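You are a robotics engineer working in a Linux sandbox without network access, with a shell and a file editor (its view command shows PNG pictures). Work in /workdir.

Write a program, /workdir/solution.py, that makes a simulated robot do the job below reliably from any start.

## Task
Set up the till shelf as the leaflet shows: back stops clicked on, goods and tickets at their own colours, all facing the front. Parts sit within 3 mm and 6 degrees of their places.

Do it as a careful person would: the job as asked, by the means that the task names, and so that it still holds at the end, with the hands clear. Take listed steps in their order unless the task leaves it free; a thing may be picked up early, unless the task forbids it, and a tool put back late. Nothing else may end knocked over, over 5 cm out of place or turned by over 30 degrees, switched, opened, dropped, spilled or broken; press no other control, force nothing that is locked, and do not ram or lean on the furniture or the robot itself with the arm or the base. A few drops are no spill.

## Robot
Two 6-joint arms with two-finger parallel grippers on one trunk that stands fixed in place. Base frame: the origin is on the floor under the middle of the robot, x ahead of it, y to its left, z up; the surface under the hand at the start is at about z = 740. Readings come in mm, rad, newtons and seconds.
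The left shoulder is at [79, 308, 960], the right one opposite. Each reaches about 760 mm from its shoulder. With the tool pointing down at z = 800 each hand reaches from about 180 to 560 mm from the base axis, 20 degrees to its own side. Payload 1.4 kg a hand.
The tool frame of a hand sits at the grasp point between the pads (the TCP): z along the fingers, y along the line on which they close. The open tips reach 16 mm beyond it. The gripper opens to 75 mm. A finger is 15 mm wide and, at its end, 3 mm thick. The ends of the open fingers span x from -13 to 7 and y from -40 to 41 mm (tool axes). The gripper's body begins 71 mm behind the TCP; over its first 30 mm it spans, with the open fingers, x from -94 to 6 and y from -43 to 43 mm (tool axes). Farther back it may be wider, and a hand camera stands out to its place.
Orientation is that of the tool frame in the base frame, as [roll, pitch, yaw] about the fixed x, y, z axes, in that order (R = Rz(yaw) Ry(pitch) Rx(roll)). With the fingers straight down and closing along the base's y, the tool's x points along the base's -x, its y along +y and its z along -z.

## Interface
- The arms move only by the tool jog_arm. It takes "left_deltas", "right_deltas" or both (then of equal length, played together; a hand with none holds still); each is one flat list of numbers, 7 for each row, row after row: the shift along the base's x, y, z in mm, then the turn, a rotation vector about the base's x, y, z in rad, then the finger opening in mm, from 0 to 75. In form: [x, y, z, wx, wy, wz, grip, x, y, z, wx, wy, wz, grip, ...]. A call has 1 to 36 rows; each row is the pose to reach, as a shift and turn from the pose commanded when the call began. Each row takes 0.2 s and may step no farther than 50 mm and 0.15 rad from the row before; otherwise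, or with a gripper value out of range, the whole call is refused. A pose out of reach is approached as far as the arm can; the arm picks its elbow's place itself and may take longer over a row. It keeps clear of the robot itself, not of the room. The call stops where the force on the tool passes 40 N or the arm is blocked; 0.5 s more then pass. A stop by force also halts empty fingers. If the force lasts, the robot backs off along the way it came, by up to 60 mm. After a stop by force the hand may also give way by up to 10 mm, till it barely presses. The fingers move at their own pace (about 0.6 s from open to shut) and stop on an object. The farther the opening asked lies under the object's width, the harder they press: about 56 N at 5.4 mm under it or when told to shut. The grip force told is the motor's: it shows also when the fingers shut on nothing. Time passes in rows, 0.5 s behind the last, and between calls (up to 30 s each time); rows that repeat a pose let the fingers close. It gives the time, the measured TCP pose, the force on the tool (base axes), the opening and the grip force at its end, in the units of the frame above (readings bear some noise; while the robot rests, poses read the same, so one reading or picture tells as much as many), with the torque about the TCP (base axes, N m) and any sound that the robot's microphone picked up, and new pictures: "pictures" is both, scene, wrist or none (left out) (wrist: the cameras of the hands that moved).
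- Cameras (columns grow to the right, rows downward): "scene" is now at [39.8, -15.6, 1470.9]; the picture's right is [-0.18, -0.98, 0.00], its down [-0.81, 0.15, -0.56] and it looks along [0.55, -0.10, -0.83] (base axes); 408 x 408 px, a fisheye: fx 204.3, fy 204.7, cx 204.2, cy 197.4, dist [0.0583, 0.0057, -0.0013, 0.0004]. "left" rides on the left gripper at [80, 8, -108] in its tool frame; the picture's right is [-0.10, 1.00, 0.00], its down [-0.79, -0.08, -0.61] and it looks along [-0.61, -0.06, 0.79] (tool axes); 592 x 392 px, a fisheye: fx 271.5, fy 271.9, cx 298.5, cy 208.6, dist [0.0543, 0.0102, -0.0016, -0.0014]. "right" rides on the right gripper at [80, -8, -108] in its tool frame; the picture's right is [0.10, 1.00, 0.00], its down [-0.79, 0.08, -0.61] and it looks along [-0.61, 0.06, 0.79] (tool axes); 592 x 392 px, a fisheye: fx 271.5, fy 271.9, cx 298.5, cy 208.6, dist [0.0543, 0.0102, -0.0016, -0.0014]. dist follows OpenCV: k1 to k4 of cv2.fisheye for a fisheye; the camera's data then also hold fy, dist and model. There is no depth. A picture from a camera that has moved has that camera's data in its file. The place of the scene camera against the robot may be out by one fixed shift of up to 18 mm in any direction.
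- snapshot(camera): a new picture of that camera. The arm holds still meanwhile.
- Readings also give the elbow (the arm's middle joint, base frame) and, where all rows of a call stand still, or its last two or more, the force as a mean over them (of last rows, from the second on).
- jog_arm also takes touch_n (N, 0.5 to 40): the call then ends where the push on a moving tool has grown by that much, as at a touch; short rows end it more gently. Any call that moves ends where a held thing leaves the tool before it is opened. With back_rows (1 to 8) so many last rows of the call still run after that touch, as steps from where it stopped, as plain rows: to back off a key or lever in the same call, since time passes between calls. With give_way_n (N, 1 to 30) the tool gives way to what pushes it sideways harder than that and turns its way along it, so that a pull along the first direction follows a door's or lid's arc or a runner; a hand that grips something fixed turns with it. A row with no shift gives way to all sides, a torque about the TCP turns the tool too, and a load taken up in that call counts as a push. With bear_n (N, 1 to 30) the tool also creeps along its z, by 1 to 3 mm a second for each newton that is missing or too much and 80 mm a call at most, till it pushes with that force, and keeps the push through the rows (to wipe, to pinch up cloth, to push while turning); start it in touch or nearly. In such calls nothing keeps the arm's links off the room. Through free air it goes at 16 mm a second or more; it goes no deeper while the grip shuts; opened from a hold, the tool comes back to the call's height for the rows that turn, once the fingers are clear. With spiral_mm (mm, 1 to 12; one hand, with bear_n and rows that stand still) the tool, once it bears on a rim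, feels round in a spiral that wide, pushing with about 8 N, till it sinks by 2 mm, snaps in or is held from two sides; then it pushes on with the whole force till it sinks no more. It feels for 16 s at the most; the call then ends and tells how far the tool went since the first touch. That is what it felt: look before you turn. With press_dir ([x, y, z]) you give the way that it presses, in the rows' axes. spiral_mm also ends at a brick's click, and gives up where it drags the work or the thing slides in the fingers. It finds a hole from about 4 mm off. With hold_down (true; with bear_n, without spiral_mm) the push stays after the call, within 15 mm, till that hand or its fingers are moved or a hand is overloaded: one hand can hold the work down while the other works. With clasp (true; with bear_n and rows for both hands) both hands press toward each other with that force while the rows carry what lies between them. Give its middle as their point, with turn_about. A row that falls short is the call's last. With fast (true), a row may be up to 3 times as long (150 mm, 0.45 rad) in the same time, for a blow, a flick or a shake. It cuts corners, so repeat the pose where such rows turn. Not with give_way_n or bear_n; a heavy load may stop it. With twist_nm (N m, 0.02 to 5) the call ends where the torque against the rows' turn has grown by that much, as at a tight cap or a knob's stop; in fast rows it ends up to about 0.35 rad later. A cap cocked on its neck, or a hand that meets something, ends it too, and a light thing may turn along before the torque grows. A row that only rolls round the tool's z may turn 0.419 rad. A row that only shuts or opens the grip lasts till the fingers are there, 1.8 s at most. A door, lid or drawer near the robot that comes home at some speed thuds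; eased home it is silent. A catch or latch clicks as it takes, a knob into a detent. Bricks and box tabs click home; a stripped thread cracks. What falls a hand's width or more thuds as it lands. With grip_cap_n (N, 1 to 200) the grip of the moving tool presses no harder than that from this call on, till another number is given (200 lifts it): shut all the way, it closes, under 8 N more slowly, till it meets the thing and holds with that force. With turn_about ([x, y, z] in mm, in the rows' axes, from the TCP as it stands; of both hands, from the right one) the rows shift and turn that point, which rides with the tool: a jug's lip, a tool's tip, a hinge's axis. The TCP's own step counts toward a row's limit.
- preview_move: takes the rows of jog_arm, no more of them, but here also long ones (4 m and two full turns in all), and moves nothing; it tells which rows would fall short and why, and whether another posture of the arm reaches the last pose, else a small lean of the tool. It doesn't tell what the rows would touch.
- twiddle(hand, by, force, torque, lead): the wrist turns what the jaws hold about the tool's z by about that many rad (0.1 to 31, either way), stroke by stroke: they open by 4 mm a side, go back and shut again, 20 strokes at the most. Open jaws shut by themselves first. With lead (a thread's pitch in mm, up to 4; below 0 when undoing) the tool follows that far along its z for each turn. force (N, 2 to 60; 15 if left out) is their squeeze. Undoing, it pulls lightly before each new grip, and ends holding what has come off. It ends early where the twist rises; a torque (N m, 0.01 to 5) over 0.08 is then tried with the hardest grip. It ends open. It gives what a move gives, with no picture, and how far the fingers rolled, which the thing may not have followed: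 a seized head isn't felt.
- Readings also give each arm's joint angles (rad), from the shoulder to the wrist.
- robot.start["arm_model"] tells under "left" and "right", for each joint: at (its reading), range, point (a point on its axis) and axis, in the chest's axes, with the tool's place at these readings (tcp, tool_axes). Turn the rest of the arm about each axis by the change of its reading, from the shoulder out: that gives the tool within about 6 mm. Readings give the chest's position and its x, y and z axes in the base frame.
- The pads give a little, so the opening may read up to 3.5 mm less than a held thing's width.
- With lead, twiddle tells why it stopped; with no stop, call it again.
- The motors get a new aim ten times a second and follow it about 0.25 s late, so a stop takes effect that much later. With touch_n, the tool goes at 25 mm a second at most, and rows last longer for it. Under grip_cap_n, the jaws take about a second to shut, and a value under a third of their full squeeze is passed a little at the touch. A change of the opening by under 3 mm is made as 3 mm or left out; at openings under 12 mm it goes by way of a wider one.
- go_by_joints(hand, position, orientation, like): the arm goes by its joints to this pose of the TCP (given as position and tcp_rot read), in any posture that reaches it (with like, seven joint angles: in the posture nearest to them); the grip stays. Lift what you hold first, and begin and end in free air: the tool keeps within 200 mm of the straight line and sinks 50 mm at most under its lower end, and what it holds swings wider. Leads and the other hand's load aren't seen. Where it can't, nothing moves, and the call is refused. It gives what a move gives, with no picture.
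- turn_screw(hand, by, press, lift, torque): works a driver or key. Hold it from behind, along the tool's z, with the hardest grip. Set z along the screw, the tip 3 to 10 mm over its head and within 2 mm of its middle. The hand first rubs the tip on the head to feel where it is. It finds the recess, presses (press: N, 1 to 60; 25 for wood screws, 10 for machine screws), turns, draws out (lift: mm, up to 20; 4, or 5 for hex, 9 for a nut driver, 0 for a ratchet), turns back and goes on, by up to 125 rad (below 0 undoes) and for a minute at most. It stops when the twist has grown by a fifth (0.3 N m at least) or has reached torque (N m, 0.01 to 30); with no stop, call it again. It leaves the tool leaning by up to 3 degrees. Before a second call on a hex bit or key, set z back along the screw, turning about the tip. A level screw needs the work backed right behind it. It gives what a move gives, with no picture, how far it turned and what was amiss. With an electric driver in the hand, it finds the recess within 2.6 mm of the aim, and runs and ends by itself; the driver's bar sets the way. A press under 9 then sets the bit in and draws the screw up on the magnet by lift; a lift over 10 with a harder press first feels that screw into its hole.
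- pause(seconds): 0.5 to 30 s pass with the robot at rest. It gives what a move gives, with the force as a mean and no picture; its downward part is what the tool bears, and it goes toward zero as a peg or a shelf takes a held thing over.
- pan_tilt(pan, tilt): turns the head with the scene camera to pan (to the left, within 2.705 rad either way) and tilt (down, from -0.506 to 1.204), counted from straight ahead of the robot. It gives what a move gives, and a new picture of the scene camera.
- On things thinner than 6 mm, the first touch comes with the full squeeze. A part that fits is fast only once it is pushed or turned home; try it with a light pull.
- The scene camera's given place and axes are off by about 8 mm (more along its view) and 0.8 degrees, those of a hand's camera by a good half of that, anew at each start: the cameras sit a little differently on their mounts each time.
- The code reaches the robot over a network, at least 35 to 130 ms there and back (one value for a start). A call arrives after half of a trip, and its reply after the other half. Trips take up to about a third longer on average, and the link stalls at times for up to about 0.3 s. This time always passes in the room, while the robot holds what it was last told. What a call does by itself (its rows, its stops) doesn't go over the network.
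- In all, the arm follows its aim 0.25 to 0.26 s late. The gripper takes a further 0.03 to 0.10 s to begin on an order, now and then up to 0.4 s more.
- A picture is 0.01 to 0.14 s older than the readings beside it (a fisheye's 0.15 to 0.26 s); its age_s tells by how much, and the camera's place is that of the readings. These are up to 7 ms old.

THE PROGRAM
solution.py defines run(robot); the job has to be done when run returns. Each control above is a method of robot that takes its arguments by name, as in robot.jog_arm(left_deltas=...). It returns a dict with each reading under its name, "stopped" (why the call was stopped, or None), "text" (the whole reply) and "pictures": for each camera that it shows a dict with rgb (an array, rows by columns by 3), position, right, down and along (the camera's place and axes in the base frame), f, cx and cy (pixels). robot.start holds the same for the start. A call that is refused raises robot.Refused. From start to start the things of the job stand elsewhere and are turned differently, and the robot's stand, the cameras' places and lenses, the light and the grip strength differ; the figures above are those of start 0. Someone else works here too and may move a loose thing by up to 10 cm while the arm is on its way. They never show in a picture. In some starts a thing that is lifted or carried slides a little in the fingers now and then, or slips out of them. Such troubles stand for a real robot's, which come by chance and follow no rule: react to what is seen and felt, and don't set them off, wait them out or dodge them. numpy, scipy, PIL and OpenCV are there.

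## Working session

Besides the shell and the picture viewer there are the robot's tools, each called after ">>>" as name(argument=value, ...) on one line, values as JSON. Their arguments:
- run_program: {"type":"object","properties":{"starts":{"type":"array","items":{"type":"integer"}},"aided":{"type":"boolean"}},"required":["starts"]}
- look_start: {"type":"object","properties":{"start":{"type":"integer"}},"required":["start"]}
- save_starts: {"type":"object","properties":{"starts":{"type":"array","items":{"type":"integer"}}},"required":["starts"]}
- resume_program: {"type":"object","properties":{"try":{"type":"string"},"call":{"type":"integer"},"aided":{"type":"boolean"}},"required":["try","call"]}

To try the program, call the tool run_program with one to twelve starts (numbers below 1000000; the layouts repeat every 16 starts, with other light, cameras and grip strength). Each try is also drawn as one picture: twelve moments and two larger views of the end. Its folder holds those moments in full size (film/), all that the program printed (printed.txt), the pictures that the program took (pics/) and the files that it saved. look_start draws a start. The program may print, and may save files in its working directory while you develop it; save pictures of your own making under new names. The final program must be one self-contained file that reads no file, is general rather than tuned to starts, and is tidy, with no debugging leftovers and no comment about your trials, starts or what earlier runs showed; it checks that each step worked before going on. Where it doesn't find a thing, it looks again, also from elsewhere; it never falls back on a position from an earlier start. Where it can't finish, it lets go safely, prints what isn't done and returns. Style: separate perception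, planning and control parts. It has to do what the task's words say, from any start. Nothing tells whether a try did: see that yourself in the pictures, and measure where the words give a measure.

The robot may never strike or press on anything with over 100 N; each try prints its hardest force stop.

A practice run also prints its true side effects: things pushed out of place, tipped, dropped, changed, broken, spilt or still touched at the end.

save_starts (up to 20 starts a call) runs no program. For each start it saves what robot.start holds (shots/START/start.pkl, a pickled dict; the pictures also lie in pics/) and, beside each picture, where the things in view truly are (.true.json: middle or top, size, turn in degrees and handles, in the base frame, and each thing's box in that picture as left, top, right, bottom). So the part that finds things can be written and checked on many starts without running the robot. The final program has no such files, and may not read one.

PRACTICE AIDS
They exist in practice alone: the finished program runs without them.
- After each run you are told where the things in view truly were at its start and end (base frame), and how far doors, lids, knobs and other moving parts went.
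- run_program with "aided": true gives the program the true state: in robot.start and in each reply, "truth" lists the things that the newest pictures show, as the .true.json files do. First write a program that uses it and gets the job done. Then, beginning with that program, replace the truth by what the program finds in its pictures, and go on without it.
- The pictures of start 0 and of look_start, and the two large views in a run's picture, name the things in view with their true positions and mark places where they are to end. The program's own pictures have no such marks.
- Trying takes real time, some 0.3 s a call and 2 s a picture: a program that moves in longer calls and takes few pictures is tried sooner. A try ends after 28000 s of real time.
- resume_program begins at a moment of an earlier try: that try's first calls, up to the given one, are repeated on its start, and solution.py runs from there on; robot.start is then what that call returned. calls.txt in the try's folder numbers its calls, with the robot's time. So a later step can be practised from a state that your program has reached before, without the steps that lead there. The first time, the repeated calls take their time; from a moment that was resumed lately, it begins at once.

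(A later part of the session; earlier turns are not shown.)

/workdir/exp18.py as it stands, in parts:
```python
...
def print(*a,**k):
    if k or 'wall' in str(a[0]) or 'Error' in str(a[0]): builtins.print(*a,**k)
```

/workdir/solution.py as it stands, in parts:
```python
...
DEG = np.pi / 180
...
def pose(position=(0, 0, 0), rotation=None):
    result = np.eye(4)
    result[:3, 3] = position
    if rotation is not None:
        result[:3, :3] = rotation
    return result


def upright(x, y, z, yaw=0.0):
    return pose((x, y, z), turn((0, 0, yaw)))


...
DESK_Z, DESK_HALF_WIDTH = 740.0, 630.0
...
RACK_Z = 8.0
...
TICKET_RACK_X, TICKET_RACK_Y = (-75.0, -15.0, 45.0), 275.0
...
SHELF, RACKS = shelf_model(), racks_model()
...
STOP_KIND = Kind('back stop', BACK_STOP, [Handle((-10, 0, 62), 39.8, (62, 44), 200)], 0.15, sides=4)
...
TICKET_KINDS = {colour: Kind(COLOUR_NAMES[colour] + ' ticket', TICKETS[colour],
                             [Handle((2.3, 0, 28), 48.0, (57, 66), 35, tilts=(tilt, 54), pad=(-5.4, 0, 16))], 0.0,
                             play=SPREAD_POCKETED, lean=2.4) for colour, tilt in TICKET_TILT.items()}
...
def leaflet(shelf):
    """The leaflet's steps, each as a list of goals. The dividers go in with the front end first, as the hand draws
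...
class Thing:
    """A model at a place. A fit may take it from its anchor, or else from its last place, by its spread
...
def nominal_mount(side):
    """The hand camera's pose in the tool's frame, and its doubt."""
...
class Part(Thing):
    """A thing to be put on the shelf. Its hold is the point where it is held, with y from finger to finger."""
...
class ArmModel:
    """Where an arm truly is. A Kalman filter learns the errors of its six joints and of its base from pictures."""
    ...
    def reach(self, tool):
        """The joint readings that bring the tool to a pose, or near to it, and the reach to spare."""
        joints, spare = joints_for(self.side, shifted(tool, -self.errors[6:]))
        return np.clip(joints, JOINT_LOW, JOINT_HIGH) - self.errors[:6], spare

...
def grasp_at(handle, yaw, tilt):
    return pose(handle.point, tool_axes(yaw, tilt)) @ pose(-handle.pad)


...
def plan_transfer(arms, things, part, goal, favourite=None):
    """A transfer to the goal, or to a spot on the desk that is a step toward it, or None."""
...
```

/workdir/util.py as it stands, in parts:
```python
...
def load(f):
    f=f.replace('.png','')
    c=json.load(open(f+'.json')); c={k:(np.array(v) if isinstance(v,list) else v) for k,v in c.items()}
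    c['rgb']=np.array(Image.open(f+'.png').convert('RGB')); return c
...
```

```bash
cd /workdir; cat src/e_planning.py
```

```text
# ======================================================================================
# Planning: grasps and routes
# ======================================================================================

STAND = Model([Solid(block((-150, 178), (-480, 480), (DESK_Z, 905)), DARK)])
NEIGHBOURS = [Model([Solid(block((-350, 350), (side * (DESK_HALF_WIDTH - 15), side * 900), (0, 50)), DARK)])
              for side in (-1, 1)]
HAND_BALLS = np.vstack([np.c_[grid([-78, -44, -10], [-31, 0, 31], [-87]), np.full(9, 19)],
                        [(-44, 0, -125, 38), (-44, 0, -166, 44), (15, 0, -120, 16), (45, 0, -120, 18),
                         (80, 0, -108, 26), (92, 0, -124, 26)]])
STANDOFF, LIFT, TRAVEL_MARGIN = 62.0, 30.0, 18.0
PARKED = {side: joints_for(side, pose((113, 520 * sign, 1030), tool_axes(76 * DEG * sign, 8 * DEG)))[0]
          for side, sign in SIGN.items()}


@functools.lru_cache(maxsize=None)
def hand_balls(opening):
    """The hand as balls (x, y, z, radius) in the tool's frame."""
    return np.vstack([skin(Model([Solid(shape, DARK) for shape in finger_shapes(opening)])), HAND_BALLS])


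def loaded_balls(kind, width, grip):
    return np.vstack([hand_balls(width), np.c_[apply(grip, kind.skin[:, :3]), kind.skin[:, 3]]])


class Room:
    """The desk, the furniture to both its sides, the robot's stand and the things on the desk, as obstacles."""

    def __init__(self, things, arm):
        self.obstacles = [(thing.model, inverse(thing.place)) for thing in things]
        self.obstacles += [(model, inverse(thing.place)) for thing in things if thing.model is SHELF
                           for model in NEIGHBOURS]
        self.obstacles.append((STAND, pose(-arm.errors[6:])))

    def clearance(self, tools, balls):
        """For each pose of the tool, the least gap around the balls, up to 30 mm."""
        tools = np.array(tools)
        centres = balls[:, :3] @ tools[:, :3, :3].transpose(0, 2, 1) + tools[:, None, :3, 3]
        radii = np.broadcast_to(balls[:, 3], centres.shape[:2])
        gaps = np.minimum(centres[..., 2] - DESK_Z - radii, 30)
        corners = block(*np.c_[centres.min((0, 1)) - 75, centres.max((0, 1)) + 75])
        for model, to_model in self.obstacles:
            low, high, around = model.low.min(0), model.high.max(0), apply(to_model, corners)
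            if np.all(around.min(0) < high) and np.all(around.max(0) > low):
                local = apply(to_model, centres)
                boxed = np.linalg.norm(np.maximum(np.maximum(low - local, local - high), 0), axis=2) - radii
                near = boxed <= np.maximum(gaps.min(1, keepdims=True), 0)
                if near.any():
                    gaps[near] = np.minimum(gaps[near], model.distance(local[near]) - radii[near])
        return gaps.min(1)


def tightness(gap):
    return np.inf if gap < -0.8 else max(10 - gap, 0) ** 2 / 4 + 10 * max(0.5 - gap, 0)


def way_out(arm, room, tool, opening):
    """The cost and the end of the best straight way on which the open hand leaves a pose, or comes to it."""
    best = np.inf, None
    for preference, share in enumerate((0.65, 1.0, 0.2)):
        back = unit((1 - share) * UP - share * tool[:3, 2])
        tools = [shifted(tool, back * length) for length in np.linspace(0, STANDOFF, 6)]
        if arm.reach(tools[-1])[1] >= 0:
            gaps = room.clearance(tools, hand_balls(opening))
            cost = tightness(gaps.min()) + tightness(gaps[2:].min()) + preference
            if cost < best[0]:
                best = cost, tools[-1]
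            if cost < preference + 1:
                break
    return best


class Transfer:
    """One way to bring a part to a goal: the arm, the handle, the tool's pose on the part, and where it comes from."""

    def __init__(self, arm, part, goal, handle, grasp, standoff, cost):
        self.arm, self.part, self.origin, self.goal = arm, part, part.place, goal
        self.handle, self.grasp, self.standoff, self.cost = handle, grasp, standoff, cost


def grasp_at(handle, yaw, tilt):
    return pose(handle.point, tool_axes(yaw, tilt)) @ pose(-handle.pad)


def front_grasps(part, goal):
    """The grasps, each with a cost, in which the hand camera sees a part's front and the shelf under it.
    On a part that leans back, the hand stands no steeper than on one that is upright."""
    handle = part.kind.handles[0]
    least, most = handle.tilts[0] + part.place[0, 2] - 2 * DEG, 46 * DEG if goal.clicks else np.inf
    return [(abs(tilt - 22 * DEG) / (5 * DEG) + (max(tilt - 38 * DEG, 0) / (5 * DEG)) ** 2 + abs(yaw) / (10 * DEG),
             grasp_at(handle, yaw, tilt)) for yaw, tilt in itertools.product(handle.yaws, handle.tilts)
            if least < tilt < most]


def free_grasps(arm, things, part, handle):
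    """The grasps from any side that this arm has on a handle, each with a cost."""
    room, grasps = Room(things, arm), []
    for yaw, tilt in grid(np.arange(0, 360, 15 if handle.round else 180), np.arange(-140, 141, 5)) * DEG:
        grasp = grasp_at(handle, handle.yaws[0] + yaw, tilt)
        tool = part.place @ grasp
        if tool[2, 2] < -0.1 and abs(tool[2, 1]) < 0.4:
            joints, spare = arm.reach(tool)
            if spare >= 0 and way_out(arm, room, tool, handle.opening)[0] < 60:
                grasps.append((2 * np.abs(joints[4:]).sum() + 10 * abs(tool[2, 1]) + 2 * tilt ** 2, grasp))
    return sorted(grasps, key=lambda grasp: grasp[0])[:40]


def plan_direct(arm, things, part, goal, handle, grasps):
    """The best transfer by this arm with one of these grasps, or None."""
    best, options = None, []
    others = [thing for thing in things if thing is not part]
    before, after = Room(things, arm), Room(others + [goal], arm)
    ends = [goal.place, goal.at(goal.hover), part.place, shifted(part.place, LIFT * UP)]
    for cost, grasp in grasps:
        spares = list(itertools.takewhile(lambda spare: spare >= 0, (arm.reach(end @ grasp)[1] for end in ends)))
        if len(spares) == len(ends):
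            options.append((cost + max(25 - min(spares), 0) ** 2 / 100, grasp))
    for cost, grasp in sorted(options, key=lambda option: option[0]):
        if best and cost >= best.cost:
            break
        taking, standoff = way_out(arm, before, part.place @ grasp, handle.opening)
        if taking < np.inf:
            cost += taking + way_out(arm, after, goal.place @ grasp, handle.release)[0]
            if cost < (best.cost if best else np.inf):
                best = Transfer(arm, part, goal, handle, grasp, standoff, cost)
    return best


def resting_spots(things, part, farthest=500):
    """Free spots on the near part of the desk, which lies to both sides of the shelf, the nearest to the part first."""
    spots = grid(np.arange(350, farthest, 40.0), np.arange(-480, 721, 40.0), [DESK_Z + 10])
    shelf = next(thing for thing in things if thing.model is SHELF)
    spots = spots[np.abs(spots[:, 1] - shelf.place[1, 3]) < DESK_HALF_WIDTH - part.model.radius]
    for thing in things:
        if thing is not part:
            spots = spots[thing.model.distance(apply(inverse(thing.place), spots)) > part.model.radius + 20]
    return spots[np.argsort(np.linalg.norm(spots - part.place[:3, 3], axis=1)), :2]


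def cheapest(transfers):
    return min(filter(None, transfers), key=lambda transfer: transfer.cost, default=None)


def free_transfers(arms, things, part, handle, choices):
    """Transfers with any grasp of a handle to places on the desk: for each choice of places in turn, the best three."""
    grasps = {arm: free_grasps(arm, things, part, handle) for arm in arms}
    for places in choices:
        rests = [resting_goal(part.kind, place) for place in places]
        transfers = list(filter(None, (plan_direct(arm, things, part, rest, handle, grasps[arm])
                                       for arm in arms if grasps[arm] for rest in rests)))
        for transfer in transfers:
            transfer.cost += norm((transfer.goal.place - part.place)[:2, 3]) / 25
        yield from sorted((transfer for transfer in transfers if transfer.cost < 80), key=lambda one: one.cost)[:3]


def plan_standing(arms, things, part, handle):
    """A transfer on the desk that stands a part up or turns it toward the front, or None."""
    spots = resting_spots(things, part, 600)[:100:3]
    worst = np.inf if lies(part.place) else abs(yaw_of(part.place)) - 20 * DEG
    choices = [[place for spot in spots for place in standing(spot, {-yaw, yaw})]
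               for yaw in np.arange(0, 181, 22.5) * DEG if yaw < worst]
    return next(free_transfers(arms, things, part, handle, choices), None)


def plan_laying(arms, things, part, handle):
    """A transfer that lays a fallen part down where it can be stood up by its first handle, or None."""
    spots, others = resting_spots(things, part, 480)[:60:3], [thing for thing in things if thing is not part]
    flat = Rotation.align_vectors([(-1, 0, 0), UP], [UP, part.place[2, :3]], (np.inf, 1))[0].as_matrix()
    choices = [[lying(part.model, turn(side * heading * UP) @ flat, spot) for spot in spots for side in (-1, 1)]
               for heading in np.array([70, 100, 40, 130, 160]) * DEG]
    for transfer in free_transfers(arms, things, part, handle, choices):
        laid = Part(part.kind, transfer.goal.place, None)
        if plan_standing(arms, others + [laid], laid, part.kind.handles[0]):
            return transfer
    return None


def plan_transfer(arms, things, part, goal, favourite=None):
    """A transfer to the goal, or to a spot on the desk that is a step toward it, or None."""
    def best_of(things, part, goal):
        transfers = list(filter(None, (plan_direct(arm, things, part, goal, handle, front_grasps(part, goal))
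                                       for arm in arms)))
        for transfer in transfers:
            transfer.cost += 6 * (favourite is not None and transfer.arm is not favourite)
        return cheapest(transfers)

    handle = part.kind.handles[0]
    if part.kind.stands and lies(part.place):
        return next(filter(None, (plan(arms, things, part, spare) for spare in part.kind.handles
                                  for plan in (plan_standing, plan_laying))), None)
    if part.kind.stands and abs(yaw_of(part.place)) > 95 * DEG:
        return plan_standing(arms, things, part, handle)
    direct = best_of(things, part, goal)
    if direct:
        return direct
    relays, others = [], [thing for thing in things if thing is not part]
    spots = resting_spots(things, part)
    for spot in spots[np.argsort(np.linalg.norm(spots - (part.place[:2, 3] + goal.place[:2, 3]) / 2, axis=1))]:
        rest = resting_goal(part.kind, upright(*spot, DESK_Z, yaw_of(goal.place)))
        rested = Part(part.kind, rest.place, None)
        second = best_of(others + [rested], rested, goal)
        first = second and best_of(things, part, rest)
        if first:
            first.cost += second.cost + 40
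            relays.append(first)
            if len(relays) == 6:
                break
    if not relays and part.kind.stands and abs(yaw_of(part.place)) > 50 * DEG:
        return plan_standing(arms, things, part, handle)
    return cheapest(relays)


def choose_part(arms, things, parts, goals, limit=np.inf):
    """The least cost, if under the limit, of filling these goals in turn, and the part for the first of them."""
    if not goals:
        return 0.0, None
    goal, options, chosen = goals[0], [], None
    for part in parts:
        if part.kind is goal.kind:
            transfer = plan_transfer(arms, things, part, goal)
            options.append((transfer.cost if transfer else 500 + 100 * len(goals), part))
    for cost, part in sorted(options, key=lambda option: option[0]) or [(0.0, None)]:
        if cost < limit:
            after = [thing for thing in things if thing is not part] + [goal]
            left = [other for other in parts if other is not part]
            cost += choose_part(arms, after, left, goals[1:], limit - cost)[0]
            if cost < limit:
                limit, chosen = cost, part
    return (limit, chosen) if chosen or not options else (np.inf, None)


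def can_place(arm, room, goal, grip, width):
    """Whether the arm reaches a goal with a part as it holds it, with room for the hand."""
    tool = goal.place @ inverse(grip)
    return arm.reach(tool)[1] > -7 and room.clearance([tool], hand_balls(width))[0] > -2.5


def plan_rests(arm, things, part, grip, width):
    """Places where a held part can be set aside, the best first."""
    room = Room([thing for thing in things if thing is not part], arm)
    rests = [resting_goal(part.kind, place) for spot in resting_spots(things, part, 640)
             for place in standing(spot, np.array([0, -25, 25]) * DEG)]
    if not part.kind.stands and can_place(arm, room, rack_goal(part.kind, part.home), grip, width):
        yield rack_goal(part.kind, part.home)
    for rest in rests:
        tools = [rest.at(offset) @ inverse(grip) for offset in ((0, 0, 0), rest.hover)]
        if min(arm.reach(tool)[1] for tool in tools) > 8 and room.clearance(tools, HAND_BALLS).min() > 20:
            yield rest


def sampled(arm, vias, spacing=11.0):
    """Poses of the tool along straight lines in joint space, and the way gone up to each."""
    tools = [arm.tool(vias[0])]
    for start, end in zip(vias, vias[1:]):
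        count = int(max(distance_between(arm.tool(end), tools[-1]), 250 * np.abs(end - start).max()) / spacing) + 1
        tools += [arm.tool(joints) for joints in np.linspace(start, end, count + 1)[1:]]
    return tools, np.r_[0, np.cumsum(np.linalg.norm(np.diff(np.array(tools)[:, :3, 3], axis=0), axis=1))]


def plan_route(arm, room, start, end, balls):
    """The vias in joint space of a short route that keeps clear of all things, or None."""
    first, last = arm.tool(start), arm.tool(end)
    first_gap, last_gap = room.clearance([first, last], balls)

    def shortfall(vias):
        tools, gone = sampled(arm, [start] + vias + [end])
        needed = np.minimum(np.minimum(first_gap + 0.25 * np.maximum(gone - 25, 0),
                                       last_gap + 0.25 * np.maximum(gone[-1] - gone - 25, 0)) - 1, TRAVEL_MARGIN)
        gaps = room.clearance(tools, balls)
        return (needed - gaps + 3 * np.maximum(np.minimum(needed, 2) - gaps, 0)).max()

    def raised(tool, rise, back=0.0):
        inward = unit((shoulder(arm.side) - tool[:3, 3]) * [1, 1, 0])
        return [arm.reach(shifted(tool, rise * UP + back * inward))[0]] if rise or back else []

    def length(vias):
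        return np.linalg.norm(np.diff([arm.tool(joints)[:3, 3] for joints in [start] + vias + [end]], axis=0),
                              axis=1).sum() + 25 * len(vias)

    lowest = min((tool[2, :3] @ balls[:, :3].T + tool[2, 3] - balls[:, 3]).min() for tool in (first, last))
    routes = [[]]
    for height in min(first[2, 3], last[2, 3]) - lowest + DESK_Z + np.array([70, 110, 150, 185, 230]):
        rises = [max(height - tool[2, 3], 0) for tool in (first, last)]
        for out, into in itertools.product((0, 1, 2), repeat=2):
            routes.append(raised(first, rises[0] * (out > 0), 70 * (out == 2))
                          + raised(last, rises[1] * (into > 0), 70 * (into == 2)))
    best, best_shortfall = None, np.inf
    for vias in sorted({np.array(vias).tobytes(): vias for vias in routes}.values(), key=length):
        lacking = shortfall(vias)
        if lacking < best_shortfall:
            best, best_shortfall = vias, lacking
        if lacking < 0.5:
            return vias + [end]
    chance = np.random.default_rng(0)
    for _ in range(150):
        vias = [np.clip(via + chance.normal(0, chance.choice([0, 0.05, 0.15]), 6), JOINT_LOW + [0, 0, 0.15, 0, 0, 0],
                        JOINT_HIGH) for via in (best if len(best) > 1 else np.linspace(start, end, 5)[1:-1])]
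        lacking = shortfall(vias)
        if lacking < best_shortfall:
            best, best_shortfall = vias, lacking
        if best_shortfall < 1.5:
            break
    return best + [end] if best_shortfall < 7 else None


def vantage(arm, point, height=225.0, swing=0.0):
    """Joint readings from which the hand camera looks down on a point."""
    away = point - shoulder(arm.side)
    yaw = np.arctan2(away[1], away[0]) + swing
    position = np.r_[point[:2] - 120 * np.array([np.cos(yaw), np.sin(yaw)]), DESK_Z + height]
    return arm.reach(pose(position, tool_axes(yaw, 15 * DEG)))[0]
```

```bash
cd /workdir; grep -n -i "back stop\|stop" runs/037_start145/log.txt | head -40; sed -n 1,200p src/d_kinematics.py | grep -n "LONGEST_SPAN\|def \|class " ; grep -n "cannot be taken" -B22 -A6 solution.py; grep -n "def stop_goal\|def lane_goals\|class Goal\|class Part\|class Thing\|def resting_goal\|def .*goals" -A14 solution.py | head -130; ls runs/040_start177 shots/1* | head -40
```

```text
1:   5    5.1 survey [535.2 -88.3] 0.8 [('divider', 533, 69), ('divider', 532, 115), ('blue ticket', 456, 186), ('green ticket', 516, 187), ('pink ticket', 576, 187), ('green bottle', 538, -404), ('green bottle', 400, -266), ('pink bottle', 560, -298), ('pink bottle', 687, -358), ('blue box', 716, -178), ('blue box', 446, -396), ('back stop', 352, 222), ('back stop', 680, 189), ('back stop', 503, 294)]
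83:  51   67.3 PLAN back stop [353.0 221.0 740.0] yaw 31 -> back stop of the green lane [ 553.0 -158.0] yaw 1 right tilt 35 yaw 0 cost 38.7
87:  53   72.1 PLAN back stop [353.0 222.0 740.0] yaw 31 -> back stop of the green lane [ 553.0 -158.0] yaw 1 right tilt 35 yaw 0 cost 34.3
121:  72   96.3 OFF lined back stop of the green lane [ 1.9  0.5 15.9] [ 0.4 -0.1 -0.8] 
123:  73   98.3 OFF plunged back stop of the green lane [-0.1 -0.5  2.8] [ 0.0  0.8 -0.9] 
125:  74   98.3 OFF seen back stop of the green lane [ 0.6 -0.4  3.4] [ 0.1  0.6 -0.9] 
131:  80  107.9 OFF left back stop of the green lane [ 0.6 -0.0 -0.0] [-0.0 -0.0  0.9] 
132:  80  107.9 PLAN back stop [679.0 188.0 740.0] yaw -14 -> back stop of the blue lane [548.0 -81.0] yaw 1 left tilt 45 yaw 0 cost 33.9
144:  87  126.2 SETBACK the back stop cannot be taken and brought there
145:  87  126.2 PLAN back stop [680.0 191.0 740.0] yaw -13 -> back stop of the pink lane [575.0 -11.0] yaw 1 left tilt 45 yaw 0 cost 29.9
149:  89  131.2 PLAN back stop [681.0 190.0 740.0] yaw -14 -> back stop of the pink lane [575.0 -11.0] yaw 1 left tilt 45 yaw 0 cost 29.9
170: 101  146.8 OFF lined back stop of the pink lane [ 1.3 -1.0 13.7] [-0.2  0.4 -0.6] 
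172: 102  148.6 OFF plunged back stop of the pink lane [-0.2  0.1  6.0] [ 0.2  0.9 -0.6] 
174: 103  148.6 OFF seen back stop of the pink lane [0.3 0.1 6.7] [ 0.3  0.7 -0.6] 
180: 108  155.6 OFF left back stop of the pink lane [ 0.2 -0.2 -0.0] [ 0.0 -0.0 -0.5] 
181: 108  155.6 PLAN back stop [505.0 295.0 740.0] yaw -15 -> desk [350.0  40.0] yaw 1 left tilt 20 yaw 0 cost 101.6
185: 110  159.6 PLAN back stop [505.0 296.0 740.0] yaw -15 -> desk [350.0  40.0] yaw 1 left tilt 20 yaw 0 cost 101.6
210: 126  179.6 PLAN back stop [349.0  43.0 740.0] yaw 1 -> back stop of the blue lane [548.0 -81.0] yaw 1 right tilt 20 yaw 0 cost 48.7
216: 129  189.1 PLAN back stop [349.0  42.0 740.0] yaw 1 -> back stop of the blue lane [548.0 -81.0] yaw 1 right tilt 20 yaw 0 cost 41.0
235: 140  204.4 OFF lined back stop of the blue lane [ 1.3  1.0 15.5] [ 0.2 -0.3 -0.8] 
237: 141  206.3 OFF plunged back stop of the blue lane [-1.1 -0.2  2.7] [-0.3  0.6 -0.9] 
239: 142  206.3 OFF seen back stop of the blue lane [-0.1 -0.1  3.9] [-0.2  0.4 -0.9] 
245: 148  215.9 OFF left back stop of the blue lane [ 0.3  0.0 -0.0] [-0.0 -0.0 -0.3] 
11:LONGEST_SPAN = 505.0
14:def tool_axes(yaw=0.0, tilt=0.0):
19:def shoulder(side):
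23:def linkage(side, joints):
34:def tool_at(side, joints):
38:def jacobian(side, joints, point=None):
44:def joints_for(side, tool, longest=LONGEST_SPAN):
64:class ArmModel:
67:    def __init__(self, side, mount):
73:    def tool(self, joints):
76:    def reach(self, tool):
81:    def exactly(self, tool):
83:        joints = joints_for(self.side, shifted(tool, -self.errors[6:]), LONGEST_SPAN + 6)[0] - self.errors[:6]
86:    def rates(self, joints, point):
89:    def camera(self, joints):
95:    def wander(self, change):
99:    def learn(self, joints, view):
1976-    def choose(self, goal):
1977-        """The part for a goal: one that is astray, or else with an eye on the goals that draw on the same parts."""
1978-        if goal.part:
1979-            return goal.part
1980-        parts = self.spare_parts([goal.kind])
1981-        for part in parts:
1982-            if len(parts) == 1 or part.astray() and plan_transfer(self.models, self.bench.things, part, goal):
1983-                return part
1984-        kinds = [other.kind for step in self.steps if goal in step for other in step]
1985-        pending = [other for other in self.goals if other.kind in kinds and not other.part and other is not goal]
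1986-        spare = [part for part in self.spare_parts(kinds) if not part.astray()]
1987-        return choose_part(self.models, self.bench.things, spare, [goal] + pending)[1] or parts[0]
1988-
1989-    def approach(self, part, goal):
1990-        """Brings a hand close to a part, with the part in sight."""
1991-        seen, swings, transfer = False, [0.3, -0.3], None
1992-        for _ in range(8):
1993-            still_fits = seen and transfer and distance_between(part.place, transfer.origin) < 20
1994-            transfer = (plan_transfer(self.models, self.bench.things, part, goal, self.favourite())
1995-                        or (transfer if still_fits else None))
1996-            if transfer is None:
1997-                if not swings:
1998:                    raise Impasse(f'the {part.name} cannot be taken and brought there')
1999-                self.look_at(part.middle(), part, swings.pop())
2000-                continue
2001-            arm = self.arms[transfer.arm.side]
2002-            if not arm.model.calibrated:
2003-                self.calibrate(arm)
2004-                continue
369:class Goal:
370-    """A place for a part, with the offset from which it is lowered through its gates, and the push and the roll
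371-    with which it is seated."""
372-
373-    def __init__(self, name, kind, place, hover, gates, push=3.0, roll=0.0, clicks=False):
374-        self.name, self.kind, self.model, self.place = name, kind, kind.model, place
375-        self.hover, self.gates, self.push, self.clicks = np.array(hover, float), gates, push, clicks
376-        self.seat = place @ pose((0, 0, -0.5 if push else 0), turn((roll, 0, 0)))
377-        self.part, self.done, self.viewpoint = None, False, None
378-
379-    def at(self, offset, pitch=0.0):
380-        return shifted(self.place, turn(yaw_of(self.place) * UP) @ offset) @ pose(rotation=turn((0, pitch, 0)))
381-
382-    def offset_of(self, part):
383-        """The twist by which a part's foot is off, in the goal's axes."""
--
441:def resting_goal(kind, place):
442-    """A place on the desk where a part is set down to be taken anew."""
443-    return Goal('desk', kind, place, (0, 0, 22), [Gate((0, 0, 0), (6, 6, 2, 2, 6), slack=5)], 2.0)
444-
445-
446-def rack_goal(kind, slot):
447-    """A slot of a rack, where a part is put back."""
448-    gate = (Gate((0, 0, 20), (1, 0.8, 1.8, 1.2, 0.7), 4, pitch=DIVIDER_PITCH) if kind is DIVIDER_KIND
449-            else Gate((0, 0, 11), (0.9, 0.8, 1.4, 2, 1.4), 3.5))
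450-    return Goal('rack', kind, slot, (0, 0, 34), [gate], 0.0)
451-
452-
453-# ======================================================================================
454-# Perception: pictures, outlines and pose fitting
455-# ======================================================================================
--
641:class Thing:
642-    """A model at a place. A fit may take it from its anchor, or else from its last place, by its spread
643-    about its pivot. A thing that is fixed has no spread."""
644-
645-    def __init__(self, name, model, place, spread=None):
646-        self.name, self.model, self.place, self.spread = name, model, place, spread
647-        self.anchor, self.pivot = None, pose()
648-
649-
650-class View:
651-    """Fits a camera and things to one picture. Riders are things that move with the camera."""
652-
653-    def __init__(self, picture, camera, doubt, things, riders=(), fitted=None):
654-        self.picture, self.camera, self.riders = picture, camera, list(riders)
655-        self.things, self.fitted = list(things) + self.riders, fitted
--
913:class Part(Thing):
914-    """A thing to be put on the shelf. Its hold is the point where it is held, with y from finger to finger."""
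915-
916-    def __init__(self, kind, place, spread):
917-        super().__init__(kind.name, kind.model, place)
918-        self.kind, self.home, self.hold, self.times_missed = kind, place, pose(kind.handles[0].point), 0
919-        self.expect(spread)
920-
921-    def expect(self, spread, anchor=None):
922-        """Sets how the part may move from now on. It turns about its hold, about its middle if it has fallen,
923-        or else about its foot, half way down a slot."""
924-        self.spread, self.anchor = spread, anchor
925-        if spread is SPREAD_HELD or spread is SPREAD_SLIPPED:
926-            self.pivot = self.hold
927-        else:
--
1007:    def missing(self, goals):
1008-        kinds = [goal.kind for goal in goals]
1009-        for part in self.parts:
1010-            kinds.remove(part.kind)
1011-        return kinds
1012-
1013-    def scene_view(self, picture):
1014-        doubt = np.diag([1, 1, 1, 0.3 * DEG, 0.3 * DEG, 0.3 * DEG]) ** 2
1015-        view = View(picture, picture.reported @ self.scene_error, doubt, [self.shelf])
1016-        view.refine((3, 2, 1.5, 1.5))
1017-        view.things = list(self.things)
1018-        return view
1019-
1020-    def search(self, view, kinds):
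1021-        """Looks over the desk for parts of these kinds, and adds those that it finds."""
--
1469:def choose_part(arms, things, parts, goals, limit=np.inf):
1470-    """The least cost, if under the limit, of filling these goals in turn, and the part for the first of them."""
1471-    if not goals:
1472-        return 0.0, None
1473-    goal, options, chosen = goals[0], [], None
1474-    for part in parts:
1475-        if part.kind is goal.kind:
1476-            transfer = plan_transfer(arms, things, part, goal)
1477-            options.append((transfer.cost if transfer else 500 + 100 * len(goals), part))
1478-    for cost, part in sorted(options, key=lambda option: option[0]) or [(0.0, None)]:
1479-        if cost < limit:
1480-            after = [thing for thing in things if thing is not part] + [goal]
1481-            left = [other for other in parts if other is not part]
1482-            cost += choose_part(arms, after, left, goals[1:], limit - cost)[0]
1483-            if cost < limit:
runs/040_start177:
calls.txt
film
film.png
pics
printed.txt
solution.py

shots/1:
pics
start.pkl

shots/10:
pics
start.pkl

shots/11:
pics
start.pkl

shots/12:
pics
start.pkl

shots/13:
pics
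start.pkl

shots/14:
pics
start.pkl

shots/15:
pics
start.pkl
```

```bash
cd /workdir; cat src/d_kinematics.py; python -c "
import json,glob
for f in glob.glob('shots/1/**/*scene*.true.json',recursive=True):
    d=json.load(open(f)); print(json.dumps(d)[:3500])
"; ls -t tmp | head -20
```

```text
# ======================================================================================
# Planning: the arms' kinematics
# ======================================================================================

SIGN = {'left': 1, 'right': -1}
UPPER_ARM, FOREARM, FOREARM_RISE, WRIST_LINK = 264.0, 245.0, 60.0, 74.0
TOOL_ON_WRIST = np.array([44.0, 0.0, 166.3])
TOOL_AXES = np.array([[0.0, 0.0, 1.0], [0.0, 1.0, 0.0], [-1.0, 0.0, 0.0]])
JOINT_LOW = np.array([-2.0, -1.43, 0.5, -1.43, -1.43, -1.95])
JOINT_HIGH = np.array([2.0, 1.95, 2.95, 1.43, 1.43, 1.95])
LONGEST_SPAN = 505.0


def tool_axes(yaw=0.0, tilt=0.0):
    """Fingers down and closing along y, then tilted forward, then turned about the vertical."""
    return turn((0, 0, yaw)) @ turn((0, np.pi / 2 - tilt, 0)) @ TOOL_AXES


def shoulder(side):
    return np.array([60.0, 300.0 * SIGN[side], 960.0])


def linkage(side, joints):
    """The tool's pose, and a point and the axis of each joint."""
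    base = turn((0, 0, joints[0]))
    upper, fore, link = (base @ turn((0, angle - np.pi / 2, 0)) for angle in np.cumsum(joints[1:4]))
    hand = link @ turn((0, 0, joints[4])) @ turn((joints[5], 0, 0)) @ TOOL_AXES
    points = np.cumsum([shoulder(side), 20 * base[:, 0], UPPER_ARM * upper[:, 0],
                        fore @ (FOREARM, 0, FOREARM_RISE), WRIST_LINK * link[:, 0], np.zeros(3)], 0)
    axes = np.array([base[:, 2], base[:, 1], base[:, 1], base[:, 1], link[:, 2], hand[:, 2]])
    return pose(points[5] + hand @ TOOL_ON_WRIST, hand), points, axes


def tool_at(side, joints):
    return linkage(side, joints)[0]


def jacobian(side, joints, point=None):
    """The twist at a point (the tool's if none) for each rad of each joint."""
    tool, points, axes = linkage(side, joints)
    return np.c_[np.cross(axes, (tool[:3, 3] if point is None else point) - points), axes].T


def joints_for(side, tool, longest=LONGEST_SPAN):
    """The joint angles for a pose of the tool, or the nearest ones, and the reach to spare in mm."""
    wrist = tool[:3, 3] - tool[:3, :3] @ TOOL_ON_WRIST - shoulder(side)
    yaw = np.arctan2(wrist[1], wrist[0])
    x_axis, _, z_axis = tool[:3, :3].T @ turn((0, 0, yaw))
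    pitch = np.arctan2(-z_axis[2], z_axis[0])
    out = np.hypot(wrist[0], wrist[1]) - 20 - WRIST_LINK * np.cos(pitch)
    up = wrist[2] + WRIST_LINK * np.sin(pitch)
    forearm, span = np.hypot(FOREARM, FOREARM_RISE), np.clip(np.hypot(out, up), 1.0, longest)
    at_elbow, at_shoulder = np.arccos(np.clip(
        [(UPPER_ARM ** 2 + forearm ** 2 - span ** 2) / (2 * UPPER_ARM * forearm),
         (UPPER_ARM ** 2 + span ** 2 - forearm ** 2) / (2 * UPPER_ARM * span)], -1, 1))
    lift = np.pi / 2 - np.arctan2(up, out) - at_shoulder
    elbow = np.pi - at_elbow + np.arctan2(FOREARM_RISE, FOREARM)
    under = -np.array([np.sin(pitch), 0, np.cos(pitch)])
    roll = np.arctan2(np.cross(under, x_axis) @ z_axis, under @ x_axis)
    joints = np.array([yaw, lift, elbow, pitch - lift - elbow + np.pi / 2, np.arcsin(np.clip(z_axis[1], -1, 1)), roll])
    return joints, min(longest - np.hypot(out, up), 200 * np.minimum(joints - JOINT_LOW, JOINT_HIGH - joints).min())


class ArmModel:
    """Where an arm truly is. A Kalman filter learns the errors of its six joints and of its base from pictures."""

    def __init__(self, side, mount):
        self.side, self.mount = side, mount
        self.errors = np.zeros(9)
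        self.doubt = np.diag([0.015, 0.015, 0.015, 0.025, 0.025, 0.025, 15.0, 15.0, 6.0]) ** 2
        self.calibrated = False

    def tool(self, joints):
        return shifted(tool_at(self.side, joints + self.errors[:6]), self.errors[6:])

    def reach(self, tool):
        """The joint readings that bring the tool to a pose, or near to it, and the reach to spare."""
        joints, spare = joints_for(self.side, shifted(tool, -self.errors[6:]))
        return np.clip(joints, JOINT_LOW, JOINT_HIGH) - self.errors[:6], spare

    def exactly(self, tool):
        """The same for a pose that may lie a little beyond the planned reach."""
        joints = joints_for(self.side, shifted(tool, -self.errors[6:]), LONGEST_SPAN + 6)[0] - self.errors[:6]
        return np.clip(joints, JOINT_LOW - 0.075, JOINT_HIGH + 0.075)

    def rates(self, joints, point):
        return jacobian(self.side, joints + self.errors[:6], point - self.errors[6:])

    def camera(self, joints):
        """The hand camera's pose, its doubt, and its rates by the errors."""
        camera = self.tool(joints) @ self.mount
        rates = np.c_[self.rates(joints, camera[:3, 3]), np.eye(6, 3)]
        return camera, rates @ self.doubt @ rates.T + np.diag([0.1] * 3 + [3e-4] * 3) ** 2, rates

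    def wander(self, change):
        """The errors drift as the posture changes."""
        self.doubt[np.diag_indices(6)] += 0.009 ** 2 * (np.abs(change) + 0.3 * np.abs(change).max()) + 0.001 ** 2

    def learn(self, joints, view):
        _, doubt, rates = self.camera(joints)
        gain = self.doubt @ rates.T @ np.linalg.inv(doubt)
        for _ in range(3):
            self.errors += gain @ difference(view.camera, self.tool(joints) @ self.mount)
        self.doubt -= gain @ (doubt - view.doubt_left) @ gain.T
{"time_s": 0.0, "things": [{"name": "shelf divider", "centre": [540.0, 103.0, 775.0], "size": [3.0, 166.0, 55.0], "yaw": -90.0, "tilt": 0, "foot_top_z": [748.0, 803.0], "box": [141, 262, 146, 297]}, {"name": "shelf divider", "centre": [540.0, 57.0, 775.0], "size": [3.0, 166.0, 55.0], "yaw": -90.0, "tilt": 0, "foot_top_z": [748.0, 803.0], "box": [152, 260, 158, 295]}, {"name": "bubble mix bottle", "centre": [561.0, -310.0, 801.0], "size": [50.0, 50.0, 122.0], "yaw": -85.0, "tilt": 0, "foot_top_z": [740.0, 862.0]}, {"name": "bubble mix bottle", "centre": [690.0, -368.0, 801.0], "size": [50.0, 50.0, 122.0], "yaw": -86.0, "tilt": 0, "foot_top_z": [740.0, 862.0]}, {"name": "pink price ticket", "centre": [585.0, 175.0, 769.0], "size": [48.0, 3.0, 42.0], "yaw": -90.0, "tilt": 0, "foot_top_z": [748.0, 790.0], "box": [120, 268, 133, 275]}, {"name": "cotton bud box", "centre": [716.0, -191.0, 799.0], "size": [77.0, 36.0, 118.0], "yaw": -89.0, "tilt": 0, "foot_top_z": [740.0, 858.0], "box": [194, 221, 213, 245]}, {"name": "cotton bud box", "centre": [440.0, -405.0, 799.0], "size": [77.0, 36.0, 118.0], "yaw": -59.0, "tilt": 0, "foot_top_z": [740.0, 858.0], "box": [262, 255, 281, 285]}, {"name": "blue price ticket", "centre": [465.0, 175.0, 769.0], "size": [48.0, 3.0, 42.0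], "yaw": -90.0, "tilt": 0, "foot_top_z": [748.0, 790.0], "box": [120, 292, 134, 300]}, {"name": "hand gel bottle", "centre": [404.0, -278.0, 803.0], "size": [63.0, 38.0, 126.0], "yaw": -114.0, "tilt": 0, "foot_top_z": [740.0, 866.0], "box": [234, 273, 254, 297]}, {"name": "hand gel bottle", "centre": [536.0, -414.0, 803.0], "size": [63.0, 38.0, 126.0], "yaw": -83.0, "tilt": 0, "foot_top_z": [740.0, 866.0], "box": [261, 240, 269, 255]}, {"name": "green price ticket", "centre": [525.0, 175.0, 769.0], "size": [48.0, 3.0, 42.0], "yaw": -90.0, "tilt": 0, "foot_top_z": [748.0, 790.0], "box": [120, 279, 133, 287]}, {"name": "back stop", "centre": [363.0, 213.0, 774.0], "size": [40.0, 23.0, 68.0], "yaw": -60.0, "tilt": 0, "foot_top_z": [740.0, 808.0], "box": [109, 316, 127, 331]}, {"name": "back stop", "centre": [516.0, 283.0, 774.0], "size": [40.0, 23.0, 68.0], "yaw": -106.0, "tilt": 0, "foot_top_z": [740.0, 808.0], "box": [93, 285, 108, 296]}, {"name": "back stop", "centre": [689.0, 176.0, 774.0], "size": [40.0, 23.0, 68.0], "yaw": -105.0, "tilt": 0, "foot_top_z": [740.0, 808.0], "box": [120, 249, 132, 260]}, {"name": "till shelf", "centre": [534.0, -100.0, 774.0], "size": [214.0, 185.0, 69.0], "yaw": -90.0, "tilt": 0, "foot_top_z": [740.0, 809.0], "box": [163, 244, 224, 299]}]}
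final_b.py
t44.py
src_final_a
t43.py
t42.py
t41.py
a.png
sheet.py
final_a.py
unused.py
t40.py
src_ctx15a
e2.py
t36.py
t35.py
t34.py
b.png
t33.py
t20a.txt
t20b.txt
```

```bash
cd /workdir; sed -n 385,440p solution.py; grep -n "STOP_KIND\s*=" -A4 solution.py; grep -n "^class Handle" -A10 solution.py; grep -n "^class Kind" -A12 solution.py;  grep -n "RACK\b\|_RACK" solution.py | head -12; cat tmp/t44.py | head -50; sed -n 2004,2030p solution.py
```

```text
    def shift_of(self, part):
        """How far a part that has gone down is off in x and y. A divider that is down is between its slot's ends."""
        return self.offset_of(part)[:2] * [self.kind is not DIVIDER_KIND, 1]

    def met_by(self, part):
        offset = self.offset_of(part)
        return (norm(offset[:3] * [1, 1, 0.3 if part.kind.stands else 1]) < SHIFT_ALLOWED
                and norm(offset[3:5]) < part.kind.lean and abs(offset[5]) < TURN_ALLOWED)

    def settled(self, part):
        """Where a part that is let go here comes to rest."""
        offset = self.offset_of(part) * part.kind.stands
        return self.place @ upright(offset[0], offset[1], 0, offset[5])


def goods_goal(shelf, colour, row):
    """Two goods share the room between the back stop and the comb evenly."""
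    kind, depth = GOODS_KINDS[colour], 2 * GOODS[colour].high[0, 0]
    back = PEG_X[colour] - STOP_SOCKET_X + STOP_FRONT_X
    gap = (back + COMB_X - 2 * depth) / 3
    x = back - gap - depth / 2 - (row == 'front') * (gap + depth)
    outward = {PINK: 1, BLUE: 0, GREEN: -1}[colour]
    leeway = (2.5, 1.5, 1.2, 2, 2.5) if outward else (2.5, 0.9, 1.2, 2, 1.5)
    gates = [Gate((-5, 5 * outward, DIVIDER_HEIGHT), leeway, 2)]
    if outward:
        gates.append(Gate((-4, -0.7 * outward, WALL_TOP_Z - FLOOR_Z), (2.5, 0.8, 1.2, 2, 2.5), 2))
    if row == 'front':
        gates.append(Gate((1.1, 0, COMB_TOP_Z - FLOOR_Z), (0.9, 2, 1.5, 1, 1.5), 2.5))
    gates.append(Gate((0, 0, 0), (3.0 if row == 'front' else 0.9, 1.1, 1.5, 1.6, 2.5)))
    return Goal(f'{row} {kind.name}', kind, shelf @ pose((x, LANE_Y[colour], FLOOR_Z)), (-16, 7 * outward, 76), gates)


def leaflet(shelf):
    """The leaflet's steps, each as a list of goals. The dividers go in with the front end first, as the hand draws
    back while it sinks. They have play in their slots, and are let go leaning outward to leave the middle lane open."""
    slot = Gate((0, 0, LIP_TOP_Z - FLOOR_Z), (0.7, 0.8, 1.8, 1.2, 0.5), 1.5, pitch=DIVIDER_PITCH)
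    dividers = [Goal(f'{side} divider', DIVIDER_KIND, shelf @ pose((0, y, FLOOR_Z)), (0, 0, 34), [slot], 4.0, roll)
                for side, y, roll in (('right', DIVIDER_Y[1], 2.5 * DEG), ('left', DIVIDER_Y[0], -2.5 * DEG))]
    stops = [Goal(f'back stop of the {COLOUR_NAMES[colour]} lane', STOP_KIND,
                  shelf @ pose((PEG_X[colour] - STOP_SOCKET_X, LANE_Y[colour], FLOOR_Z)), (0, 0, 68),
                  [Gate((0, 0, PEG_HEIGHT), (0.6, 0.6, 1.2, 1.2, 1.5), 1.3)], clicks=True)
             for colour in (GREEN, BLUE, PINK)]
    rear, front = ([goods_goal(shelf, colour, row) for colour in GOODS_KINDS] for row in ('rear', 'front'))
    tickets = [Goal(kind.name, kind, shelf @ pose((POCKET_X, LANE_Y[colour], POCKET_FLOOR_Z)), (-8, 0, 28),
                    [Gate((-0.5, 0, POCKET_TOP_Z - POCKET_FLOOR_Z), (0.9, 0.8, 1.4, 2, 1.4), 3.5,
                          pitch=TICKET_PITCH[colour])], 0.0)
               for colour, kind in TICKET_KINDS.items()]
    return [dividers, stops, rear, front, tickets]


def mouth(goal, dividers):
    """How far to the side of a goal the middle between the dividers' upper edges is."""
    return np.mean([apply(inverse(goal.place) @ divider.place, DIVIDER_HEIGHT * UP)[1] for divider in dividers])


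332:STOP_KIND = Kind('back stop', BACK_STOP, [Handle((-10, 0, 62), 39.8, (62, 44), 200)], 0.15, sides=4)
333-GOODS_KINDS = {
334-    BLUE: Kind('blue box', GOODS[BLUE], [Handle((17.1, 0, 108), 49.8, (72, 62), 22),
335-                                         Handle((0, 0, 60), 35.9, (60, 52), 15, (90,))], 0.3, sides=4),
336-    GREEN: Kind('green bottle', GOODS[GREEN], [Handle((0, 0, 115), 23.9, (54, 40), 45, ROUND_YAWS),
307:class Handle:
308-    """A spot where a part is held: the fingers close across it, at one of its yaws, with a point of their pads on it.
309-    The openings are those for taking the part and for letting it go."""
310-
311-    def __init__(self, point, width, openings, squeeze, yaws=(0,), tilts=(10, 86), pad=(0.7, 0, 8)):
312-        self.point, self.pad = np.array(point, float), np.array(pad, float)
313-        self.width, (self.opening, self.release), self.squeeze = width, openings, squeeze
314-        self.yaws, self.tilts, self.round = np.array(yaws) * DEG, np.arange(*tilts, 5) * DEG, len(yaws) > 1
315-
316-
317-class Kind:
317:class Kind:
318-    """A kind of part. It goes to its place by its first handle; the others serve once it has fallen over, and lies
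319-    on one of so many sides. In its place it has some play, and may lean."""
320-
321-    def __init__(self, name, model, handles, weight, play=SPREAD_SHELVED, lean=3.0, sides=2):
322-        self.name, self.model, self.skin = name, model, skin(model)
323-        self.handles, self.weight = handles, weight
324-        self.play, self.lean, self.stands = play, lean * DEG, play is SPREAD_SHELVED
325-        self.fallen = [lying(model, turn(heading * UP) @ turn((0, -np.pi / 2, 0)) @ turn(side * UP))
326-                       for heading in ALL_YAWS for side in np.arange(sides) * 2 * np.pi / sides]
327-
328-
329-ALL_YAWS = np.arange(-180, 180, 20) * DEG
201:DIVIDER_RACK_Y = (157.0, 203.0)
202:TICKET_RACK_X, TICKET_RACK_Y = (-75.0, -15.0, 45.0), 275.0
233:    shapes += [block((-89.5, 89.5), (y - 7, y + 7), (RACK_Z, 28)) for y in DIVIDER_RACK_Y]
234:    shapes += [block((x - 7, x + 7), (244, 306), (RACK_Z, 19)) for x in TICKET_RACK_X]
288:SPREAD_RACKED = np.array([1.0, 1.0, 0.2, 1.0 * DEG, 0.8 * DEG, 0.7 * DEG])
974:        self.parts = [Part(DIVIDER_KIND, place @ pose((0, y, RACK_Z)), SPREAD_RACKED) for y in DIVIDER_RACK_Y]
975:        slots = [place @ pose((x, TICKET_RACK_Y, RACK_Z)) for x in TICKET_RACK_X]
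980:        self.parts += [Part(TICKET_KINDS[colour], slot, SPREAD_RACKED) for colour, slot in zip(colours, slots)]
983:            part.expect(SPREAD_RACKED, part.place)
2161:            part.expect(SPREAD_RACKED, part.place)
import re,glob
for d in sorted(glob.glob('runs/039_start*')):
    L=open(d+'/log.txt').read().split('\n'); out=[]; n=0; cur=''
    for l in L:
        if 'route' in l: n=0
        if 'pulse' in l: n+=1
        m=re.search(r'OFF (lined|seen|seated|left) (\w+) ticket \[(.*?)\] \[(.*?)\]',l)
        if m:
            p=[float(x) for x in m[3].split()]; r=[float(x) for x in m[4].split()]
            if m[1]=='lined': cur+=' n%d x%.1f'%(n,p[0]); n=0
            elif m[1]=='seen': cur+='>%.0f'%p[2]
            elif m[1]=='seated': cur+=' [x%.1f z%.1f p%.1f]'%(p[0],p[2],r[1])
            else: cur+=' => %.1f'%r[1]
        if 'PLAN' in l: tilt=re.search(r'tilt (\d+)',l)[1]
        if ('SETBACK' in l and 'forced' not in l and 'stayed' not in l) or 'RETRY' in l: cur+=' !'+l[12:60]
        if 'VARIANT' in l: out.append('   v%s t%s%s'%(l.split()[-1],tilt,cur)); cur=''
    print(d[-3:]); print('\n'.join(out+[cur]*bool(cur)))
                continue
            if seen and distance_between(arm.tool(), transfer.standoff) < 45:
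                return arm, transfer
            arm.asked_opening = transfer.handle.opening
            self.go(arm, arm.model.reach(transfer.standoff)[0])
            seen = self.look(arm, part).shows(part)
            if not seen and not self.look_down(arm, part.middle(), part).shows(part):
                self.lose(part)
                raise Setback(f'the {part.name} is not where it was')
        raise Setback(f'the {part.name} cannot be approached')

    def pick(self, arm, transfer):
        part = transfer.part
        weights = weighting(part.place, (2 if part.kind.stands else 0.8, 2, 2, 2 * DEG, 5 * DEG, 2 * DEG))
        arm.slide([transfer.standoff] * (distance_between(arm.tool(), transfer.standoff) > 15)
                  + [part.place @ transfer.grasp])
        self.look(arm, part)
        if distance_between(arm.tool(), part.place @ transfer.grasp) > 35:
            raise Setback(f'the {part.name} has been moved')
        arm.settle(part.place @ transfer.grasp, (0, 0, 0), weights, 4)
        if np.abs(arm.miss(part.place @ transfer.grasp, (0, 0, 0), weights)).max() > 5:
            raise Setback(f'the fingers do not come round the {part.name}')
        arm.take(part, transfer.handle)
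        part.times_missed = 0
        for goal in self.goals:
            if goal.part is part:
                goal.part = None
```

```bash
cd /workdir; sed -n 966,986p solution.py; cat > tmp/t45.py <<'E'
import sys,time,numpy as np
exec(open(sys.argv[1]).read())
arms=[ArmModel(s,nominal_mount(s)[0]) for s in ('left','right')]
for dx in (0,6,12,20,30):
  shelf=Thing('shelf',SHELF,upright(544,-100,DESK_Z,0.0))
  goals=[g for s in leaflet(shelf.place) for g in s]
  for a in arms: a.errors[6:]=[-dx,0,0]
  things=[shelf]+goals[:2]+[Part(TICKET_KINDS[c],shelf.place@pose((x,TICKET_RACK_Y,RACK_Z)),None) for c,x in zip(TICKET_KINDS,TICKET_RACK_X)]
  part=Part(STOP_KIND,upright(689,176,DESK_Z,-15*DEG),None)
  things.append(part)
  h=STOP_KIND.handles[0]
  print('dx',dx,[(int(t),round(arms[0].reach(part.place@grasp_at(h,0,t*DEG))[1])) for t in range(20,86,5)])
  for g in goals[2:5]:
    t0=time.time(); t=plan_transfer(arms,things,part,g)
    print('  ',g.name,None if t is None else (t.goal.name,t.goal.place[:2,3].round(),t.arm.side,round(t.cost),round(np.degrees(np.arccos(-t.grasp[2,2])))),round(time.time()-t0,1))
E
timeout 100 python tmp/t45.py solution.py
```

```text
    """What is known of the shelf and the parts. All places count from the shelf as it was first seen."""

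    def __init__(self, picture, place):
        self.shelf = Thing('shelf', SHELF, place, np.array([30, 30, 0.05, 1e-4, 1e-4, 0.2]))
        view = View(picture, picture.reported, np.diag([1, 1, 8, 0.6 * DEG, 0.6 * DEG, 0.3 * DEG]) ** 2, [self.shelf])
        view.refine((4, 3, 2, 2, 1.5, 1.5))
        self.shelf.spread, place = None, self.shelf.place
        self.scene_error = inverse(picture.reported) @ view.camera
        self.parts = [Part(DIVIDER_KIND, place @ pose((0, y, RACK_Z)), SPREAD_RACKED) for y in DIVIDER_RACK_Y]
        slots = [place @ pose((x, TICKET_RACK_Y, RACK_Z)) for x in TICKET_RACK_X]
        face = grid([-1.5], np.linspace(-20, 20, 9), [32, 36, 40])
        seen = [picture.project(apply(inverse(view.camera) @ slot, face)) for slot in slots]
        colours = max(itertools.permutations(TICKET_KINDS),
                      key=lambda order: sum(picture.chance_at(*pair).sum() for pair in zip(seen, order)))
        self.parts += [Part(TICKET_KINDS[colour], slot, SPREAD_RACKED) for colour, slot in zip(colours, slots)]
        self.things = [self.shelf, Thing('racks', RACKS, place)] + self.parts
        for part in self.parts:
            part.expect(SPREAD_RACKED, part.place)

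    def add(self, part):
        self.parts.append(part)
dx 0 [(20, -70), (25, -49), (30, -27), (35, -6), (40, 15), (45, 35), (50, 54), (55, 71), (60, 86), (65, 99), (70, 110), (75, 115), (80, 84), (85, 53)]
   back stop of the green lane ('desk', array([430.,  80.]), 'left', 78, 40) 0.3
   back stop of the blue lane ('desk', array([430.,  80.]), 'left', 78, 40) 0.2
   back stop of the pink lane ('back stop of the pink lane', array([584., -23.]), 'left', 24, 45) 0.0
dx 6 [(20, -76), (25, -54), (30, -33), (35, -11), (40, 9), (45, 29), (50, 48), (55, 65), (60, 80), (65, 93), (70, 104), (75, 112), (80, 88), (85, 58)]
   back stop of the green lane ('desk', array([430.,  80.]), 'left', 79, 45) 0.3
   back stop of the blue lane ('desk', array([430.,  80.]), 'left', 80, 45) 0.2
   back stop of the pink lane ('back stop of the pink lane', array([584., -23.]), 'left', 25, 45) 0.0
dx 12 [(20, -82), (25, -60), (30, -39), (35, -17), (40, 3), (45, 23), (50, 42), (55, 59), (60, 74), (65, 88), (70, 98), (75, 107), (80, 92), (85, 62)]
   back stop of the green lane ('desk', array([430.,  80.]), 'left', 79, 45) 0.3
   back stop of the blue lane ('desk', array([430.,  80.]), 'left', 80, 45) 0.2
   back stop of the pink lane ('back stop of the pink lane', array([584., -23.]), 'left', 26, 45) 0.0
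dx 20 [(20, -90), (25, -68), (30, -46), (35, -25), (40, -4), (45, 15), (50, 34), (55, 51), (60, 66), (65, 80), (70, 91), (75, 99), (80, 97), (85, 68)]
   back stop of the green lane ('desk', array([430.,  80.]), 'left', 81, 45) 0.3
   back stop of the blue lane ('desk', array([430.,  80.]), 'left', 82, 45) 0.2
   back stop of the pink lane ('back stop of the pink lane', array([584., -23.]), 'left', 29, 45) 0.0
dx 30 [(20, -100), (25, -78), (30, -56), (35, -35), (40, -14), (45, 6), (50, 24), (55, 41), (60, 57), (65, 70), (70, 81), (75, 89), (80, 94), (85, 75)]
   back stop of the green lane ('desk', array([390.,  40.]), 'left', 85, 45) 0.3
   back stop of the blue lane ('desk', array([430.,  80.]), 'left', 86, 45) 0.2
   back stop of the pink lane ('desk', array([470.,  80.]), 'left', 91, 45) 0.1
```

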